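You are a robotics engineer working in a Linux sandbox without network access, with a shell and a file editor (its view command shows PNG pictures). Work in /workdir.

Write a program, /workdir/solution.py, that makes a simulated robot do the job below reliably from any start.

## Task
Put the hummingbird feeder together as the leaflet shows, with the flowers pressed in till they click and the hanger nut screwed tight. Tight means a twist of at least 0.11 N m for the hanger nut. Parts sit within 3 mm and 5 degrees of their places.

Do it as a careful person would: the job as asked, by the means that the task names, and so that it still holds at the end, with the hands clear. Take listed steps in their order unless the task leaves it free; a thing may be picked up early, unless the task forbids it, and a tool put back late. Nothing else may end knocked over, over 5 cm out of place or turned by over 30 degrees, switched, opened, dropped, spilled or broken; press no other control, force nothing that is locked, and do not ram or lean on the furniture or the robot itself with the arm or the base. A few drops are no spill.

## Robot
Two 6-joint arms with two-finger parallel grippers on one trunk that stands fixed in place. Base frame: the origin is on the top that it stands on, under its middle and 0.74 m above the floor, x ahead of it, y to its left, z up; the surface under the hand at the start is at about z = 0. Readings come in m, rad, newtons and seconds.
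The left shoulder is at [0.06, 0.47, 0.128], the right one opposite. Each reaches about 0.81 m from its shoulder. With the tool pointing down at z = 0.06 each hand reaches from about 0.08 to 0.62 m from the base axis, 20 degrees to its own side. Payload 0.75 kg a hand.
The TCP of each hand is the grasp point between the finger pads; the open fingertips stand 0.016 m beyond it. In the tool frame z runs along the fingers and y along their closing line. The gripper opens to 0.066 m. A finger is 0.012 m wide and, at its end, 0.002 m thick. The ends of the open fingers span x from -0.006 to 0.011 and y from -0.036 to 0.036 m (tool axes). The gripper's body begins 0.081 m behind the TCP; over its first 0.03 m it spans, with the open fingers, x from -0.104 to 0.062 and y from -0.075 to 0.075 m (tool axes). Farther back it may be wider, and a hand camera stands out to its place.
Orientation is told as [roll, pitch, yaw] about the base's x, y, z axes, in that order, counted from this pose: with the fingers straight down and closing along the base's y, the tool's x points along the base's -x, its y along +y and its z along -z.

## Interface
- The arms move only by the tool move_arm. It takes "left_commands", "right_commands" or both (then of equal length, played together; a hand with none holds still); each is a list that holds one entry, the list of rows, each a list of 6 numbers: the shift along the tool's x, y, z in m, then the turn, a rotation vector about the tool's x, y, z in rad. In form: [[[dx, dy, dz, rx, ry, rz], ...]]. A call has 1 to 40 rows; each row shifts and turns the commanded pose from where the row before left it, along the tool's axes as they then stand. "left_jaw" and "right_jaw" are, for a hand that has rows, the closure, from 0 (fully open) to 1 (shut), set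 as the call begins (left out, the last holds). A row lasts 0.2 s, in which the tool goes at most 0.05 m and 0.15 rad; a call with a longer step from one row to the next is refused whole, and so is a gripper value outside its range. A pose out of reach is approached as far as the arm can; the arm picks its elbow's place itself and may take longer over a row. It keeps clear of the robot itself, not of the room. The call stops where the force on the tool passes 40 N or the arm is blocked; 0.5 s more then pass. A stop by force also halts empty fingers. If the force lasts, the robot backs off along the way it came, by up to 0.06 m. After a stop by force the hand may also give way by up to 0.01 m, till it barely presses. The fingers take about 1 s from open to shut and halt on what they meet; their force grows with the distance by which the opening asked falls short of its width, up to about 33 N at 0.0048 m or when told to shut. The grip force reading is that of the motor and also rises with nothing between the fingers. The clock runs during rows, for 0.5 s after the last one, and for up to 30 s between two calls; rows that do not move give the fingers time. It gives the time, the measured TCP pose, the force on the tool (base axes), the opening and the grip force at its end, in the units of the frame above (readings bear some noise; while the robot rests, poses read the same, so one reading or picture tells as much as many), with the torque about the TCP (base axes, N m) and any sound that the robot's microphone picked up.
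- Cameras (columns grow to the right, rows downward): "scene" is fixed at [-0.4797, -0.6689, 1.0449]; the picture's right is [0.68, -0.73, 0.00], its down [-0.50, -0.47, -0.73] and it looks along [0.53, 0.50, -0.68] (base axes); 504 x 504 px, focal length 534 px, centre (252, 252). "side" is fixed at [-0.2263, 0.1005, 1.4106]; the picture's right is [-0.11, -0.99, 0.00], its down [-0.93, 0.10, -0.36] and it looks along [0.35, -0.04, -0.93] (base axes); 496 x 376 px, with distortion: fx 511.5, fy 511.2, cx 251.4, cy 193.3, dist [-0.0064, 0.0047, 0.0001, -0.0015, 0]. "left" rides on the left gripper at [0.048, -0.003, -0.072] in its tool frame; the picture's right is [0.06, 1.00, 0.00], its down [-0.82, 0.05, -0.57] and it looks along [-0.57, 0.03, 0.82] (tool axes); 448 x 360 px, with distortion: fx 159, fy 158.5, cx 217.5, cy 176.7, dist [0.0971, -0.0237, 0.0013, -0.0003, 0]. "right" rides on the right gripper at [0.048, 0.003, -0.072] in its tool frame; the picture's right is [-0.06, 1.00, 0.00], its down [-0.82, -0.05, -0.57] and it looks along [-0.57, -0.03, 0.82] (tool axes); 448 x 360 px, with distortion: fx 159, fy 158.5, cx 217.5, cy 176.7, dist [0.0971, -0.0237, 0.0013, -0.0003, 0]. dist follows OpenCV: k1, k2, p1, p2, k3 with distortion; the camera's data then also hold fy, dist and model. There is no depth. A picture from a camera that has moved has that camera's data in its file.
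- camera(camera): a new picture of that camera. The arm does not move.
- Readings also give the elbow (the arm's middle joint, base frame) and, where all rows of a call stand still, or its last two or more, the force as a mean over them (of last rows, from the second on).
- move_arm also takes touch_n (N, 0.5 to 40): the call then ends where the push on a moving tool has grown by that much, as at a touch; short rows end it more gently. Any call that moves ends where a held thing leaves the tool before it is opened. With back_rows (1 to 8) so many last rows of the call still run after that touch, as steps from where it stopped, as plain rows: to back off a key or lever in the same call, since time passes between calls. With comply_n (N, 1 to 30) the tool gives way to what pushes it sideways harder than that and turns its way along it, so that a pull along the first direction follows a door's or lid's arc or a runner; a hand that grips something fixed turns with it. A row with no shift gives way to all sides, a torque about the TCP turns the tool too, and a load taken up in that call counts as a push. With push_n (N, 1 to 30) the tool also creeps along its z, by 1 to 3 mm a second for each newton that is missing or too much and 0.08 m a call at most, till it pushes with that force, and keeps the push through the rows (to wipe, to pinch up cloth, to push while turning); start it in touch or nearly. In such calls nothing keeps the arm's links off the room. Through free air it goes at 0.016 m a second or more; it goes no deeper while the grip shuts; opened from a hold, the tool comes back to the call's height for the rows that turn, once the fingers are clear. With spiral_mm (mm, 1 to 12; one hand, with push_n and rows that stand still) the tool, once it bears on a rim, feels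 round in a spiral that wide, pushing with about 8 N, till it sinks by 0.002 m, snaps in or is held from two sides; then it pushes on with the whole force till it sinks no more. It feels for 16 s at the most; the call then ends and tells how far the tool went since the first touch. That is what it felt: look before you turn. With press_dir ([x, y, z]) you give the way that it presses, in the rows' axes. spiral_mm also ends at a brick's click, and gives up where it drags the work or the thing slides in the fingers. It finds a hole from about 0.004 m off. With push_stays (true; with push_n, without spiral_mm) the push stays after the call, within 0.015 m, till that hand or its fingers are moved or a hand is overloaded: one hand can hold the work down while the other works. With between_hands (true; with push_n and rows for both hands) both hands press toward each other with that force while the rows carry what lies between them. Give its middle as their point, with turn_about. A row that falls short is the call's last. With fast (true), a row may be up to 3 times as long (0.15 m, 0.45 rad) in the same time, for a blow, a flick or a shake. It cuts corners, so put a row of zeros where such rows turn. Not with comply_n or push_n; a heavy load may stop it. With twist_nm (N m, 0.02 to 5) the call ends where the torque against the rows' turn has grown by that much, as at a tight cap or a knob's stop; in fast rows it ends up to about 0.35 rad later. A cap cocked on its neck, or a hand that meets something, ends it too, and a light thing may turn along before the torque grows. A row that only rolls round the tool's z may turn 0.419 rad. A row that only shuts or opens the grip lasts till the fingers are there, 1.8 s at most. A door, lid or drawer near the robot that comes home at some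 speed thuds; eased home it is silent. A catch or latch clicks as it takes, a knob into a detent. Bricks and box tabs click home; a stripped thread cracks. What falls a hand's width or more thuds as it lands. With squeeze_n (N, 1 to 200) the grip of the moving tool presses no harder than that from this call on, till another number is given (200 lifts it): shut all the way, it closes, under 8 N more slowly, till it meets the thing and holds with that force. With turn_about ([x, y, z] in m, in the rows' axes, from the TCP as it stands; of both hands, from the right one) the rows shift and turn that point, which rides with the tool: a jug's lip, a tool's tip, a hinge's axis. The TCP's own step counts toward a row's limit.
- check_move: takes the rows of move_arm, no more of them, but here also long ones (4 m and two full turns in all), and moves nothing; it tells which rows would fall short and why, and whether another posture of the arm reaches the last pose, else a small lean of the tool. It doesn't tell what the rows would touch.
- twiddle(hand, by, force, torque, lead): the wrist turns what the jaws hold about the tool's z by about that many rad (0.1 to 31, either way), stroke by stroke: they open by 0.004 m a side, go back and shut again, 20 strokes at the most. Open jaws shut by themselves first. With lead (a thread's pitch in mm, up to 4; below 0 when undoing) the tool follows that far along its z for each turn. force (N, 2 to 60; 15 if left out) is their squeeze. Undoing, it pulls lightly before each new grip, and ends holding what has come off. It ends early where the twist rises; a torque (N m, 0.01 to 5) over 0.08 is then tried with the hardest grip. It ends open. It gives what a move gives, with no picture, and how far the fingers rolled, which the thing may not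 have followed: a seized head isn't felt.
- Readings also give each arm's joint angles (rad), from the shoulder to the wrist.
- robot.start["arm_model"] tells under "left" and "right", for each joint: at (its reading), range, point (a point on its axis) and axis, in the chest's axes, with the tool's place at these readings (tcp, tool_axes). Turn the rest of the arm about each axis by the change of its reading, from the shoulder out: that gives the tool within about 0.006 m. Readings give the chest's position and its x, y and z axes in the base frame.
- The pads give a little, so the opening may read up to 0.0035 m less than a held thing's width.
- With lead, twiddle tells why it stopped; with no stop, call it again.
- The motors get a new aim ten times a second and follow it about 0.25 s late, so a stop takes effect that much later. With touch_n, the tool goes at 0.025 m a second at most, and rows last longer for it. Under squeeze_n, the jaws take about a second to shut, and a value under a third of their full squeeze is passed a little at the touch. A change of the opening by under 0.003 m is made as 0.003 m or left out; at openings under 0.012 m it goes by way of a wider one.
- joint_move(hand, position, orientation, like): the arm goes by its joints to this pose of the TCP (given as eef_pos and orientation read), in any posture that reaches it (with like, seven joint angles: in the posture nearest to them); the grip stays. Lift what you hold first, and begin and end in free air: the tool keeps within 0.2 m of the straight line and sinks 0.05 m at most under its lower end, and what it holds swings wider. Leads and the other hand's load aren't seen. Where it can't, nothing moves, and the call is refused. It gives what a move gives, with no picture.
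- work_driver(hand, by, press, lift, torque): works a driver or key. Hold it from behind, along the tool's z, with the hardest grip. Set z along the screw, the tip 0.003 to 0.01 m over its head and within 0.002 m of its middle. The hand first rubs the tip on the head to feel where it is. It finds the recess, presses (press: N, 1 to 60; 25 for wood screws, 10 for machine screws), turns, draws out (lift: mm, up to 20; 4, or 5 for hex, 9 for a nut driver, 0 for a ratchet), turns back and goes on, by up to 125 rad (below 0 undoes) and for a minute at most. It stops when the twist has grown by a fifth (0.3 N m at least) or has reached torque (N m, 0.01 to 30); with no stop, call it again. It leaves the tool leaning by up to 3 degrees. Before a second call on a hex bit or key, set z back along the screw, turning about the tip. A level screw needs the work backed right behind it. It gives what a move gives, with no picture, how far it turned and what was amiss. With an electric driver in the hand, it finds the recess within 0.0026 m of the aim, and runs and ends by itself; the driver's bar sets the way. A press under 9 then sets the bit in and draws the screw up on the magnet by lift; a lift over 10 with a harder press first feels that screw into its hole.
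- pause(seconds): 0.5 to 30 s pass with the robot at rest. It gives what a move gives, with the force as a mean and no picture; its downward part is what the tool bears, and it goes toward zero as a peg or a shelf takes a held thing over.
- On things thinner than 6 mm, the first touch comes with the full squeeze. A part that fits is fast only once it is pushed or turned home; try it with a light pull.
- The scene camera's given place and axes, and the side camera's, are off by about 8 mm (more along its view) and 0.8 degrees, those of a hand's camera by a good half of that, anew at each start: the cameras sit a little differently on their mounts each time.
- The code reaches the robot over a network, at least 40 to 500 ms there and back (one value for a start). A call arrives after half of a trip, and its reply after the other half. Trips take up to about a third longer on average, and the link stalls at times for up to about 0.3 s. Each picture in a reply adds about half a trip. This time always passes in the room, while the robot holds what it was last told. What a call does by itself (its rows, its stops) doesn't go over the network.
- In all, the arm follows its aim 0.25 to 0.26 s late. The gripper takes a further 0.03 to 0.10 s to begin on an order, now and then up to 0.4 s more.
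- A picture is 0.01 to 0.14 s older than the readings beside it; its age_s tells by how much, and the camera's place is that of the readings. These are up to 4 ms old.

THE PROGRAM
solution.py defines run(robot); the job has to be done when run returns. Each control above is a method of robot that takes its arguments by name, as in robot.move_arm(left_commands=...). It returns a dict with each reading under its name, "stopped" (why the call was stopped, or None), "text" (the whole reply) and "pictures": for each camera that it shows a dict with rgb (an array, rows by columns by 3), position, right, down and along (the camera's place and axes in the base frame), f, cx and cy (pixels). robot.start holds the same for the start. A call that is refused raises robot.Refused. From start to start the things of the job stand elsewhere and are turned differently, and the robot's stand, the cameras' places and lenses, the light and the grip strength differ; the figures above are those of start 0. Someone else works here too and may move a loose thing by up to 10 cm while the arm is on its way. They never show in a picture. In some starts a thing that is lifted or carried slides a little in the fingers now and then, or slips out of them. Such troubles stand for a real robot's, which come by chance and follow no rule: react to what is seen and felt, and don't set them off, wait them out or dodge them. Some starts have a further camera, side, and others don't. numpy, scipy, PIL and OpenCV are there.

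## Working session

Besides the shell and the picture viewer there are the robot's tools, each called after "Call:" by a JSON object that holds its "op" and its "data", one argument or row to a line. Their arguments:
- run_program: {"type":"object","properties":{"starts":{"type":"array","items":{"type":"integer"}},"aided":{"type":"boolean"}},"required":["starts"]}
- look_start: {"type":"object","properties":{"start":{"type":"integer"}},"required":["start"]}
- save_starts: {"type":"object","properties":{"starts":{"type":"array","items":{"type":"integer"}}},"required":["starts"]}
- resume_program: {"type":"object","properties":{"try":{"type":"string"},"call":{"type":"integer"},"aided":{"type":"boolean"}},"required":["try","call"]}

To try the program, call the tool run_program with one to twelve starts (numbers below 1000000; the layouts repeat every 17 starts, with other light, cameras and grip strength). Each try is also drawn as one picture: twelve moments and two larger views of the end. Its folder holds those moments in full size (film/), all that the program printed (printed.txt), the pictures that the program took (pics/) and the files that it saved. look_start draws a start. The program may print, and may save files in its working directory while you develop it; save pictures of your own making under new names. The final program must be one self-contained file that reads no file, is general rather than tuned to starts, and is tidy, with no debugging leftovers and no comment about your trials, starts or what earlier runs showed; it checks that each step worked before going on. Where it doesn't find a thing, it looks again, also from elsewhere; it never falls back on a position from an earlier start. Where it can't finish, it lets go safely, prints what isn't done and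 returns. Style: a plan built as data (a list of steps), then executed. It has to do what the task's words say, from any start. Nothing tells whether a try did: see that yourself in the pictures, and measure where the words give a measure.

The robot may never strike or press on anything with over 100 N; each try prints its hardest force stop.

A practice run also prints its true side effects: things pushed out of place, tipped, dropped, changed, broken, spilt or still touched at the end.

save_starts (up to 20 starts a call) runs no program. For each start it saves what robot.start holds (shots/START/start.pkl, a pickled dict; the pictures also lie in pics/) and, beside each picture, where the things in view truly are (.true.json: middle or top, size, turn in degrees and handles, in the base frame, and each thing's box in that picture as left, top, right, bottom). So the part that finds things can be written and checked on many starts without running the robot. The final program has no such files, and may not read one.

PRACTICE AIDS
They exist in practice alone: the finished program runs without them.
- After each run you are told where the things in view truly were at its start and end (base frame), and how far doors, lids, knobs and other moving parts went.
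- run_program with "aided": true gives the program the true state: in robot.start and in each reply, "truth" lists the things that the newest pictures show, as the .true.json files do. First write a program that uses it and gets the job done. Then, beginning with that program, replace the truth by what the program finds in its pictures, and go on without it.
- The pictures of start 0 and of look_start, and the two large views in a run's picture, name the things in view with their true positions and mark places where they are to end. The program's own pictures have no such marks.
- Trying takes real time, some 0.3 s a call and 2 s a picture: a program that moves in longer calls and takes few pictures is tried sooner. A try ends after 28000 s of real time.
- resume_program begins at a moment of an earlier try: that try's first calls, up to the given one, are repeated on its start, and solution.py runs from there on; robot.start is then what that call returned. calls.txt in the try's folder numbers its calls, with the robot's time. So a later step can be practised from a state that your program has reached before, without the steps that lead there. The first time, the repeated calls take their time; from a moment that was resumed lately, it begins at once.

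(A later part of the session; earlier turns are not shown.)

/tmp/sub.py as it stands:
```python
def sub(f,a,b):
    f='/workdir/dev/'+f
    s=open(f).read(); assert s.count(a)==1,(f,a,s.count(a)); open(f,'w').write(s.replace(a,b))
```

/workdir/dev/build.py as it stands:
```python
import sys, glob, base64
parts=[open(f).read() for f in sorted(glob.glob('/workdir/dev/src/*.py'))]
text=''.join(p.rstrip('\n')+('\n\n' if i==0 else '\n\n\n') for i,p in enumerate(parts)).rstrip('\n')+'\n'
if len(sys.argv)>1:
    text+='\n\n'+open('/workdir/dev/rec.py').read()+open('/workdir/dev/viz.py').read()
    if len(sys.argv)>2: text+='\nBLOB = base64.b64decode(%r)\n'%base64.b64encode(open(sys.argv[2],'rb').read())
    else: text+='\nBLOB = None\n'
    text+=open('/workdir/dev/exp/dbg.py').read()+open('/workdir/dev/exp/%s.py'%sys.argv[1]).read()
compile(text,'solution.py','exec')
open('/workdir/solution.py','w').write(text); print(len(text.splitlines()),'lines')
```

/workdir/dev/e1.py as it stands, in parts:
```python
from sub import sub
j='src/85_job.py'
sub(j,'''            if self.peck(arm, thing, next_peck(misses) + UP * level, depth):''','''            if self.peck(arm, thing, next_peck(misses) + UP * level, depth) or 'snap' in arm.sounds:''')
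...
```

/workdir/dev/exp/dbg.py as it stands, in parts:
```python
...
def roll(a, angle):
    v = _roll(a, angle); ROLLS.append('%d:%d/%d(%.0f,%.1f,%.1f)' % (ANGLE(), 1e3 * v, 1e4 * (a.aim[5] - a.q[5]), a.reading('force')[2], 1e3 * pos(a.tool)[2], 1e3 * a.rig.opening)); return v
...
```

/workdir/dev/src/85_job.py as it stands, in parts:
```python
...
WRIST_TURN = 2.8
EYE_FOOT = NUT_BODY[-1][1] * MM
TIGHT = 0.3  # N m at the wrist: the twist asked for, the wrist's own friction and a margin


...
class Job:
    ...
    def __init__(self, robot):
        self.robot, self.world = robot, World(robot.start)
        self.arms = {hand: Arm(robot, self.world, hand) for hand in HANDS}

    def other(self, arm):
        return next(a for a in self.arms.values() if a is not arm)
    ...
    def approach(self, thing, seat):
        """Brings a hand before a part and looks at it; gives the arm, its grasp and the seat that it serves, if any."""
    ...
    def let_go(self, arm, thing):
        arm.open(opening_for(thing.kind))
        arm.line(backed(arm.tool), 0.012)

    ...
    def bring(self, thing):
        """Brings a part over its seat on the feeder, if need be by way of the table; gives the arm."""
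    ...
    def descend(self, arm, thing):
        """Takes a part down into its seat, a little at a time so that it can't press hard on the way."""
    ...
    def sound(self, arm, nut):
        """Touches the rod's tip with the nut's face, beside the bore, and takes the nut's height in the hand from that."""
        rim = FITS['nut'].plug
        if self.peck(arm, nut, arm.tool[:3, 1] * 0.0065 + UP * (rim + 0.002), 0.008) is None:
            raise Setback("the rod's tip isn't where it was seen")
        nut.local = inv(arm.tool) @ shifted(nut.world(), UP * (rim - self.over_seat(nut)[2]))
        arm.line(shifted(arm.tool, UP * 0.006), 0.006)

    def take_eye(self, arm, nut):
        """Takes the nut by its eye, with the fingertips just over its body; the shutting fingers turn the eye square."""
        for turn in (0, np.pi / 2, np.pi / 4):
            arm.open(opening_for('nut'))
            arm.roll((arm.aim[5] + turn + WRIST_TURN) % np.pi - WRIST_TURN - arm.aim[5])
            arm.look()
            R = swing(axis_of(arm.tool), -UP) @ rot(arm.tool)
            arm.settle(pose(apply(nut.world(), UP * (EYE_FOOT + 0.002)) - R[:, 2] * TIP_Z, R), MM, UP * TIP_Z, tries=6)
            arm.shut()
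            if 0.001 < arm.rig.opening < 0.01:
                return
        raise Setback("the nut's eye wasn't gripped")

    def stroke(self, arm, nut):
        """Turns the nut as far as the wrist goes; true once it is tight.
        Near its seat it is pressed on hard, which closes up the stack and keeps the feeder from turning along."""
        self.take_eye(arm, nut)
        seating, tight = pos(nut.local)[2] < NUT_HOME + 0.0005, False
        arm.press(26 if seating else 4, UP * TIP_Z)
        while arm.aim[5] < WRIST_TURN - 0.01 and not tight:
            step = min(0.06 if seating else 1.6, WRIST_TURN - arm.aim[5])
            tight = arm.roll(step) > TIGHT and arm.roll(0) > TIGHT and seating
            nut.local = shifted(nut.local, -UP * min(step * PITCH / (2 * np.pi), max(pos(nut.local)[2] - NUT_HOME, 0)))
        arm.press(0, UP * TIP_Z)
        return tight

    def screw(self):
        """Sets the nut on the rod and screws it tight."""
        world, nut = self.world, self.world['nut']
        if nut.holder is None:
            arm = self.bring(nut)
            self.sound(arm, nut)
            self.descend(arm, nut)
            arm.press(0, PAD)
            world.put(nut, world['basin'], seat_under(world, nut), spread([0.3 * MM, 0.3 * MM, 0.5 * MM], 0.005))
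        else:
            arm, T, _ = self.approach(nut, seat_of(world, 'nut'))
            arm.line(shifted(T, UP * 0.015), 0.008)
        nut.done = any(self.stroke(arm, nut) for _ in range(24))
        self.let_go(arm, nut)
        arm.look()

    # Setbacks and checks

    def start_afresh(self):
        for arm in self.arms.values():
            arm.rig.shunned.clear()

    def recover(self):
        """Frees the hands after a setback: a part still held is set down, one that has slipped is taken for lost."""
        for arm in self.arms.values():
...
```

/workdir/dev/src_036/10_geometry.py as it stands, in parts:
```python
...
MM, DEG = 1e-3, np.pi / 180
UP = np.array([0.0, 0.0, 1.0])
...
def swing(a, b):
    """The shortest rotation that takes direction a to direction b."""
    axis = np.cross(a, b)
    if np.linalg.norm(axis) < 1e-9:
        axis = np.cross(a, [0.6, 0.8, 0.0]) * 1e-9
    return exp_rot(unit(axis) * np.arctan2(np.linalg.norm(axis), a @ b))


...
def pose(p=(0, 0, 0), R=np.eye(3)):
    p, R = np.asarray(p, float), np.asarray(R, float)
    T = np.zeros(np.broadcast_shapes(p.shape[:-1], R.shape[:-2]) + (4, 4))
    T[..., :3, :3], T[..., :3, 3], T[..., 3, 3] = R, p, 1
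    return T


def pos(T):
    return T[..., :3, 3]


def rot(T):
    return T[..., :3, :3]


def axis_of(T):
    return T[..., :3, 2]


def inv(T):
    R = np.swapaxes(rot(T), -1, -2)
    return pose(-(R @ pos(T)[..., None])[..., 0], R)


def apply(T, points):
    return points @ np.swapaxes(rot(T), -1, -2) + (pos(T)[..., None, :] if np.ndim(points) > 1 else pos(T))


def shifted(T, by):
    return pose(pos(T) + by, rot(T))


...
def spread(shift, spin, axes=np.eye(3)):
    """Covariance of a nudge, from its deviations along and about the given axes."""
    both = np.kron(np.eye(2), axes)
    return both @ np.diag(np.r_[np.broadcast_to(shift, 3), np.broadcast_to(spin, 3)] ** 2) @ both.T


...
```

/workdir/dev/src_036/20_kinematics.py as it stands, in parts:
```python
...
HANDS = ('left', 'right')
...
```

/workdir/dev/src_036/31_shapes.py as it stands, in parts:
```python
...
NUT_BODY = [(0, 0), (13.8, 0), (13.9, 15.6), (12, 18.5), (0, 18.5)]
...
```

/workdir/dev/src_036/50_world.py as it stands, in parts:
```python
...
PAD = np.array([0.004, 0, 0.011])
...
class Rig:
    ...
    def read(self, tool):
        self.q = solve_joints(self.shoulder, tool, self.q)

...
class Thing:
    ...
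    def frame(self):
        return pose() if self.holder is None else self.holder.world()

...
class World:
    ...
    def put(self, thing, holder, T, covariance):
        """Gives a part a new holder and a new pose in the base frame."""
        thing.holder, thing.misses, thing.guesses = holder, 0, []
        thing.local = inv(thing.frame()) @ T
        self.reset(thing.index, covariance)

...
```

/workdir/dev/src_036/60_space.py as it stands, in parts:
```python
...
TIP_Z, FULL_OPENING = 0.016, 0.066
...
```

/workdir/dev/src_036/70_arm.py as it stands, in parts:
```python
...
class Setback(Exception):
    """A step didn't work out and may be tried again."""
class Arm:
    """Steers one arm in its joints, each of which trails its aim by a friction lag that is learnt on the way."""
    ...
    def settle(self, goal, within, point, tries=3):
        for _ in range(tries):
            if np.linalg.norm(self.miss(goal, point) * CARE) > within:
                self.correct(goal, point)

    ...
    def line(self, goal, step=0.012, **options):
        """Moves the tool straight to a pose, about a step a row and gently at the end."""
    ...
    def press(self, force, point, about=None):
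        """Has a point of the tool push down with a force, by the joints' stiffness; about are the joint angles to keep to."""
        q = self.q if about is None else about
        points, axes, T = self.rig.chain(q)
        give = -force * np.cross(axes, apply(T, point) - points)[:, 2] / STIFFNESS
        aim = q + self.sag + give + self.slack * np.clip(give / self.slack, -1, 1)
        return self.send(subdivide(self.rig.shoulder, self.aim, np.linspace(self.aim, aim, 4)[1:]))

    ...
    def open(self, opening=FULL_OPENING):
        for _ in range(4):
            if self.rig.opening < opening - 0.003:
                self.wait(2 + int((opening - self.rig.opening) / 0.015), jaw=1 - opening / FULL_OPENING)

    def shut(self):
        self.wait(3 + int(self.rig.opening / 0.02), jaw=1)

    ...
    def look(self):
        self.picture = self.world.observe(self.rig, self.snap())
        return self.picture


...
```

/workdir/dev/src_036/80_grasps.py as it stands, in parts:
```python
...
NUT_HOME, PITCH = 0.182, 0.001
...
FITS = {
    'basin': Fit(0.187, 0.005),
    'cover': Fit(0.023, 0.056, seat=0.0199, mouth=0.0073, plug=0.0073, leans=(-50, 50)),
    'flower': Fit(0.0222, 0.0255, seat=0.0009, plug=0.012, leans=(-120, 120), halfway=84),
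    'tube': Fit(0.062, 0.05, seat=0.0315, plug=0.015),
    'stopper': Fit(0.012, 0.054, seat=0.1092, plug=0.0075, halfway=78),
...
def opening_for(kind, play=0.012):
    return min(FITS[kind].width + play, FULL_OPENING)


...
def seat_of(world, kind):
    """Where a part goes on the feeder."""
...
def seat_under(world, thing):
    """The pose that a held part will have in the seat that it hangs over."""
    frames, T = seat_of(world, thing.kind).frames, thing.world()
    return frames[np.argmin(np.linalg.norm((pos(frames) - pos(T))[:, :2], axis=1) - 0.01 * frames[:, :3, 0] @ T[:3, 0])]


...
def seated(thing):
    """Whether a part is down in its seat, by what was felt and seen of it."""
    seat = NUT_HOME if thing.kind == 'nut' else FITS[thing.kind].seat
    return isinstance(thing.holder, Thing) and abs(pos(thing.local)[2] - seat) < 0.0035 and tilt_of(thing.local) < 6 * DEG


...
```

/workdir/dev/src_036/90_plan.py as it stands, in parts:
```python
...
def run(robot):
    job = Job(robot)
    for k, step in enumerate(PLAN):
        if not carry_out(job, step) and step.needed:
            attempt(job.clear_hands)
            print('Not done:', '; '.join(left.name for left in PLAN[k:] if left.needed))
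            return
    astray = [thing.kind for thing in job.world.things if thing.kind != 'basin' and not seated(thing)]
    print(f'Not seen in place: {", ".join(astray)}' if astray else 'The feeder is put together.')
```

Call:
{"op": "resume_program", "data": {
  "try": "037_start69",
  "call": 798,
  "aided": true
}}

```text
start 69: the program crashed; ended at 1155 s after 90 calls; force stops 2, the hardest at 40 N; side effects: feeder hanger is still touched; picture: runs/038_start69/film.png
truly, at the start (base frame, m): feeder basin middle [0.355, -0.141, 0.097], turned -90.0 degrees; feeder cover middle [0.373, 0.092, 0.014], turned -126.0 degrees; nectar tube middle [0.183, 0.058, 0.043], turned -111.0 degrees; tube stopper middle [0.205, 0.238, 0.009], turned -110.0 degrees; rain shade middle [0.524, -0.349, 0.021], turned -91.0 degrees; ant moat middle [0.361, -0.496, 0.011], turned 85.0 degrees; feeding flower middle [0.172, -0.094, 0.013], turned 96.0 degrees; feeding flower middle [0.42, -0.521, 0.013], turned 0.0 degrees; feeding flower middle [0.465, -0.476, 0.013], turned 167.0 degrees; feeding flower middle [0.478, -0.231, 0.013], turned 109.0 degrees; feeding flower middle [0.345, -0.298, 0.013], turned -17.0 degrees; hanger nut middle [0.076, -0.239, 0.014], turned -168.0 degrees; flower rack middle [0.248, -0.341, 0.011], turned -89.0 degrees; leaflet middle [0.657, 0.032, 0.133], turned -91.0 degrees
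truly, at the end (base frame, m): feeder basin middle [0.387, -0.136, 0.097], turned -169.0 degrees; feeder cover middle [0.387, -0.135, 0.032], turned 120.0 degrees; rain shade middle [0.387, -0.136, 0.139], turned 15.0 degrees; ant moat middle [0.388, -0.135, 0.171], turned 104.0 degrees; feeding flower middle [0.397, -0.182, 0.033], turned -141.0 degrees; feeding flower middle [0.435, -0.14, 0.033], turned 102.0 degrees; hanger nut middle [0.388, -0.136, 0.2], turned 167.0 degrees; flower rack middle [0.248, -0.341, 0.011], turned -89.0 degrees; leaflet middle [0.657, 0.032, 0.133], turned -91.0 degrees
PUSH 26 True -28.0 0:-57/-151(2,210.9,40.2) 1:564/267(29,217.4,3.3) 1:646/283(26,217.4,3.6) 1:689/314(30,217.4,4.2) 1:769/261(26,217.4,5.1) 
PUSH 31 True -35.0 1:71/-75(30,217.3,4.2) 0:83/11(1,217.7,39.9) 1:634/229(34,217.5,3.3) 
PUSH 35 False -171.0 -2:-104/-116(33,217.5,3.0) -2:90/-20(-1,217.9,39.9) -2:265/125(4,217.7,3.0) -2:277/153(2,217.7,3.0) -2:275/130(1,217.7,3.0) -2:237/121(2,217.7,3.0) -2:121/98(0,217.7,3.0) -1:150/129(0,217.6,3.0) -2:192/93(-0,217.6,3.0) -2:192/133(-0,217.6,3.0) -2:153/110(2,217.6,3.0) -2:245/137(1,217.6,3.0) -1:182/79(-1,217.8,3.0) -2:262/109(4,217.6,3.0) -1:331/194(3,217.4,3.0) -1:331/185(4,217.5,3.0) -1:248/130(2,217.9,3.0) -1:284/126(2,217.9,3.0) -2:290/170(3,217.8,3.0) -2:198/116(0,217.9,3.0) -2:221/83(0,217.6,3.0) -2:268/157(1,217.5,3.0) -1:214/129(0,217.6,3.0) -2:203/140(0,217.8,3.0) -2:208/142(0,217.7,3.0) -2:224/109(0,217.7,3.0) -2:205/117(-0,217.7,3.0) -1:224/141(-0,217.7,3.0) -2:250/120(0,217.7,3.0) -2:77/114(1,217.8,3.0) -2:133/81(0,217.6,3.0) -2:270/62(-0,217.6,3.0) -2:183/111(1,217.7,3.0) -2:211/95(2,217.8,3.0) -2:158/113(0,217.8,3.0) -2:232/98(2,217.7,3.0) -2:198/86(0,217.8,3.0) -2:273/145(4,217.7,3.0) -2:244/120(-0,217.8,3.0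) -2:227/95(-0,217.7,3.0) -2:284/163(6,217.5,3.0) -1:217/86(1,217.9,3.0) 
Traceback (most recent call last):
  File "solution.py", line 2488, in run
    if arm.aim[5] > WRIST_TURN or arm.rig.opening > 0.007 or arm.roll(0.06) > top: break
                                                             ~~~~~~~~^^^^^^
  File "solution.py", line 2450, in roll
    v = _roll(a, angle); ROLLS.append('%d:%d/%d(%.0f,%.1f,%.1f)' % (ANGLE(), 1e3 * v, 1e4 * (a.aim[5] - a.q[5]), a.reading('force')[2], 1e3 * pos(a.tool)[2], 1e3 * a.rig.opening)); return v
  File "solution.py", line 1395, in roll
    raise Setback(f'the {self.hand} wrist was stopped')
<run_path>.Setback: the right wrist was stopped
```

```bash
cd /workdir/dev && tail -n 6 ../runs/036_start69/detail.txt | cut -c1-200; for r in ../runs/036_start6[1-8] ../runs/036_start7[02]; do tail -n 3 $r/detail.txt | head -2 | cut -c1-110; done; sed -n 1,140p src/50_world.py
```

```text
#851 STROKE push 10 z 188.0: 67 89 138 134 273 260 nut@basin p[ -0.2   0.1 182.3] tilt 0.2 az -173 spin -30.0 sup 0.84/0.34 TRUE [390, -141, 201] foot 0.182 tilt 0 [72.0]
#858 look right w27.9  MISS sh,mo,nu,fl,fl,fl,fl 
#858 STEP screw the hanger nut tight True t 1182.7 real 993 cpu 35
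#862 look right w28.2  MISS ba,co,sh,st,mo,tu,nu,fl,fl,fl,fl,fl 
#866 look right w28.8  MISS ba,co,sh,st,mo,tu,nu,fl,fl,fl,fl,fl 
#868 STEP look the feeder over True t 1203.8 real 123 cpu 1
#897 look left w39.3 ba0.78 co0.84 sh0.90 mo0.86 nu0.73 fl0.94 fl0.97 MISS  
#901 look left w39.3 ba0.80 co0.70 sh0.90 mo0.94 nu0.88 fl0.98 fl0.78 fl0.48 MISS  
#947 look left w39.8  MISS ba,co,sh,st,mo,tu,nu,fl,fl,fl,fl,fl 
#951 look left w39.5  MISS ba,co,sh,st,mo,tu,nu,fl,fl,fl,fl,fl 
#824 look left w40.0 ba0.62 co0.51 mo0.64 nu0.63 fl0.69 MISS fl 
#828 look left w40.0 ba0.83 co0.68 sh0.92 mo0.89 nu0.97 fl0.97 fl0.81 MISS fl 
#800 look right w33.0  MISS ba,co,sh,mo,nu,fl,fl,fl,fl 
#804 look right w39.3  MISS ba,co,sh,st,mo,tu,nu,fl,fl,fl,fl,fl 
#838 look left w40.3 ba0.65 mo0.57 fl0.90 fl0.65 MISS sh,st,tu,fl,fl,fl 
#842 look left w40.3 sh0.78 mo0.90 nu0.57 fl0.92 fl0.91 MISS co,st,tu,fl,fl,fl 
#855 look left w32.6  MISS ba,co,sh,st,mo,tu,nu,fl,fl,fl,fl 
#859 look left w39.4  MISS ba,co,sh,st,mo,tu,nu,fl,fl,fl,fl,fl 
#1018 look left w40.1  MISS st,mo,tu,nu,fl,fl 
#1022 look left w40.1 co0.57 sh0.62 mo0.66 nu0.76 MISS st,tu,fl,fl,fl 
#840 look left w40.0 ba0.62 fl0.96 MISS sh,st,mo,tu,fl,fl,fl,fl 
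#844 look left w40.0 sh0.59 mo0.95 fl1.00 fl0.98 MISS co,st,tu,fl,fl,fl 
#797 look left w39.4 fl0.72 MISS co,sh,st,mo,tu,nu,fl,fl,fl,fl 
#801 look left w39.4 sh0.56 mo0.68 nu0.88 fl0.98 MISS co,st,tu,fl,fl,fl,fl 
#758 look left w39.3 ba0.59 co0.86 sh0.77 mo0.83 nu0.74 fl0.79 MISS  
#762 look left w39.3 ba0.67 co0.69 sh0.93 mo0.86 nu0.87 fl0.98 fl0.83 MISS  
# ---------------------------------------------------------------- what is where

PART_KINDS = ['basin', 'cover', 'shade', 'stopper', 'moat', 'tube', 'nut'] + ['flower'] * 5
PAD = np.array([0.004, 0, 0.011])
STATES = 2 * 24 + 6 * len(PART_KINDS)
JOINT_PLAY = 0.0008


class Rig:
    """An arm as it truly stands: offsets and play of its joints, and how its camera and its base are seated."""

    def __init__(self, hand, start, first):
        self.hand, self.index = hand, np.arange(first, first + 24)
        self.shoulder = np.round(np.add(start['arm_model'][hand]['point'][1], start['chest position']), 3)
        self.offset, self.play, self.seat, self.base = np.zeros(6), np.zeros(6), pose(), pose(self.shoulder)
        self.lens = Lens(start['pictures'][hand])
        self.q, self.opening = read_joints(start, hand), start[hand + '_grip_width']
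        self.mounts, self.shunned = [], []
        self.note_mount(read_tool(start, hand), told_pose(start['pictures'][hand]))

    def note_mount(self, tool, camera):
        self.mounts.append(inv(tool) @ camera)
        mounts = np.array(self.mounts)
        self.mount = pose(np.median(pos(mounts), 0), Rotation.from_matrix(rot(mounts)).mean().as_matrix())

    def shun(self):
        """Notes that a try in the present posture came to nothing."""
        self.shunned.append(self.q.copy())

    def distaste(self, q):
        return sum(np.exp(-(((q - bad) * JOINT_LEVERS) ** 2).sum(-1) / 0.15 ** 2) for bad in self.shunned)

    def effort(self, q):
        """What counts against a posture: that it is far off, and that it was tried in vain."""
        return 0.5 * np.sqrt(np.linalg.norm((q - self.q) * JOINT_LEVERS, axis=-1)) + self.distaste(q)

    def read(self, tool):
        self.q = solve_joints(self.shoulder, tool, self.q)

    def chain(self, q):
        points, axes, T = linkage(np.zeros(3), q + self.offset)
        return apply(self.base, points), axes @ rot(self.base).T, self.base @ T

    def joints_for(self, T, like=None):
        """The joint readings at which the tool truly has these poses."""
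        return solve_joints(np.zeros(3), inv(self.base) @ T, None if like is None else like + self.offset) - self.offset

    def world(self):
        return self.chain(self.q + self.play)[2]

    def eye(self):
        return self.seat @ self.mount

    def camera(self):
        return self.world() @ self.eye()

    def range_to(self, place):
        return np.linalg.norm(place - pos(self.camera()))

    def jacobian(self, camera=False):
        points, axes, T = self.chain(self.q + self.play)
        J, joints = np.zeros((6, STATES)), twists(axes, points)
        J[:, self.index] = np.c_[joints, joints, nudges(T, pos(T @ self.seat)) * camera, nudges(pose(), pos(self.base))]
        return J

    def correct(self, x):
        self.offset, self.play = self.offset + x[:6], self.play + x[6:12]
        self.seat, self.base = nudged(self.seat, x[12:18]), nudged(self.base, x[18:])


class Thing:
    """A part. Its pose is relative to its holder: the table (None), a Rig, or the Thing that it is fitted to."""

    def __init__(self, kind, first):
        self.kind, self.shape, self.index = kind, SHAPES[kind], np.arange(first, first + 6)
        self.holder = self.local = self.match = None
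        self.sightings = self.misses = self.tries = 0
        self.done, self.guesses, self.judged_from, self.upset = False, [], np.inf, kind in ('flower', 'nut')

    @property
    def known(self):
        return self.local is not None

    @property
    def sure(self):
        return self.known and not self.misses

    @property
    def big(self):
        return self.shape.radius > 0.05

    def frame(self):
        return pose() if self.holder is None else self.holder.world()

    def world(self):
        return self.frame() @ self.local

    def rides(self, other):
        return self.holder is other or isinstance(self.holder, Thing) and self.holder.rides(other)

    def with_riders(self, world):
        return [thing for thing in world.known() if thing is self or thing.rides(self)]

    def covered(self, world):
        """The height up to which other parts are stacked on this one."""
        return max((pos(t.local)[2] + t.shape.height + 0.003 for t in world.known() if t.holder is self), default=0.0)

    def place(self):
        return apply(self.world(), self.shape.middle)

    def floor(self):
        return apply(self.world(), self.shape.hull)[:, 2].min()

    def jacobian(self):
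        J = np.zeros((6, STATES)) if self.holder is None else self.holder.jacobian()
        J[:, self.index] = nudges(self.frame(), pos(self.world()))
        return J

    def correct(self, x):
        if self.known:
            self.local = nudged(self.local, x)

    def slack(self):
        """Covariance of a small move that may have happened unseen."""
        if self.holder is None:
            return table_spread(self.shape, rot(self.local), 0.03 if self.misses and self.kind == 'basin' else 0.003, 0.12)
        if isinstance(self.holder, Rig):
            return pivoted(spread([2 * MM, 1 * MM, 2 * MM], [0.03, 0.08, 0.03]), pos(self.local) - PAD)
        return spread([0.4 * MM, 0.4 * MM, 2 * MM], [0.01, 0.01, 0.1]) if not self.done else spread(0.2 * MM, [0.002, 0.002, 0.1])


def table_spread(shape, R, shift, spin):
    """Covariance for a part that rests on the table."""
    level = R[2, 2] > 0.98
    lean = 0.001 if level and shape.radius > 0.02 else 0.015 if level else 0.04
    return spread([shift, shift, 0.15 * MM if level else 0.6 * MM], [lean, lean, spin])


class World:
    """A Kalman filter over both arms' errors and all parts' poses."""
```

```bash
cd /workdir/dev && python3 - <<'E'
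from sub import sub
s=open('src/85_job.py').read()
a=s.index('    def take_eye(self'); b=s.index('    # Setbacks and checks')
s=s[:a]+'''    def take_eye(self, arm, nut):
        """Takes the nut by its eye, with the fingertips just over its body; the shutting fingers turn the eye square."""
        for aside in (0, np.pi / 2, np.pi / 4):
            arm.open(opening_for('nut'))
            arm.roll((arm.aim[5] + aside + WRIST_TURN) % np.pi - WRIST_TURN - arm.aim[5])
            arm.look()
            R = swing(axis_of(arm.tool), -UP) @ rot(arm.tool)
            arm.settle(pose(apply(nut.world(), UP * (EYE_FOOT + 0.002)) - R @ TIP, R), MM, TIP, tries=6)
            arm.shut()
            if 0.001 < arm.rig.opening < 0.01:
                return
        raise Setback("the nut's eye wasn't gripped")

    def stroke(self, arm, nut):
        """Turns the nut as far as the wrist goes; true once it is tight. For its last turns the fingertips press on it
        hard, which closes up the stack, keeps the feeder from turning along and tells the nut's height."""
        self.take_eye(arm, nut)
        seating, tight = self.turned * PITCH / (2 * np.pi) > FITS['nut'].seat - NUT_HOME - 0.0006, False
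        if not arm.press(24 if seating else 4, TIP):
            raise Setback('the push on the nut was stopped')
        while arm.aim[5] < WRIST_TURN - 0.01 and not tight:
            step = min(0.08 if seating else 1.6, WRIST_TURN - arm.aim[5])
            tight = arm.roll(step) > TIGHT and seating and arm.roll(0) > TIGHT
            self.turned += step
            nut.local = shifted(nut.local, -UP * np.clip(pos(nut.local)[2] - NUT_HOME, 0, step * PITCH / (2 * np.pi)))
        height = apply(inv(nut.frame()) @ arm.tool, TIP)[2] - EYE_FOOT
        if tight:
            arm.roll(-0.1)
        arm.press(0, TIP)
        if tight and height > NUT_HOME + 0.004:
            raise Setback('the nut jams above its seat')
        return tight

    def screw(self):
        """Sets the nut on the rod and screws it tight."""
        world, nut = self.world, self.world['nut']
        if nut.holder is None:
            arm = self.bring(nut)
            self.sound(arm, nut)
            self.descend(arm, nut)
            arm.press(0, PAD)
            world.put(nut, world['basin'], seat_under(world, nut), spread([0.3 * MM, 0.3 * MM, 0.5 * MM], 0.005))
            self.turned = 0.0
        else:
            arm, T, _ = self.approach(nut, seat_of(world, 'nut'))
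            arm.line(shifted(T, UP * 0.015), 0.008)
        nut.done = any(self.stroke(arm, nut) for _ in range(24))
        self.let_go(arm, nut)
        arm.look()

'''+s[b:]
open('src/85_job.py','w').write(s)
sub('src/85_job.py','''EYE_FOOT = NUT_BODY[-1][1] * MM
TIGHT = 0.3  # N m at the wrist: the twist asked for, the wrist's own friction and a margin
''','''TIP, EYE_FOOT = UP * TIP_Z, NUT_BODY[-1][1] * MM
TIGHT = 0.33  # N m at the wrist: the twist asked for, the wrist's own friction and a margin
''')
sub('src/85_job.py','''        self.arms = {hand: Arm(robot, self.world, hand) for hand in HANDS}
''','''        self.arms = {hand: Arm(robot, self.world, hand) for hand in HANDS}
        self.turned = 0.0  # how far the nut has been screwed on
''')
sub('src/90_plan.py',"if thing.kind != 'basin' and not seated(thing)]","if not (thing.sure if thing.kind == 'basin' else seated(thing))]")
E
sed -n '/def recover/,/def inspect/p' src/85_job.py; python3 build.py full
```

```text
    def recover(self):
        """Frees the hands after a setback: a part still held is set down, one that has slipped is taken for lost."""
        for arm in self.arms.values():
            thing = arm.load
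            arm.rig.shun()
            if thing and not arm.filled(thing.kind):
                self.world.lose(thing, landings(self.world, thing))
            elif thing and thing.kind == 'basin':
                self.put_down(arm, thing, thing.shape.resting(thing.place(), rot(squared(thing))))
            elif thing:
                self.lift(arm, thing)
                self.put_down(arm, thing, self.carry(arm, thing, spare_seat(self.world, thing)))
            if Space(self.world, arm.rig).clearance(arm.q, arm.balls()) < 0.01 or thing and thing.misses:
                arm.open(min(max(arm.rig.opening + 0.012, opening_for(thing.kind) if thing else 0), FULL_OPENING))
                arm.line(backed(arm.tool))

    def inspect(self):
2487 lines
```

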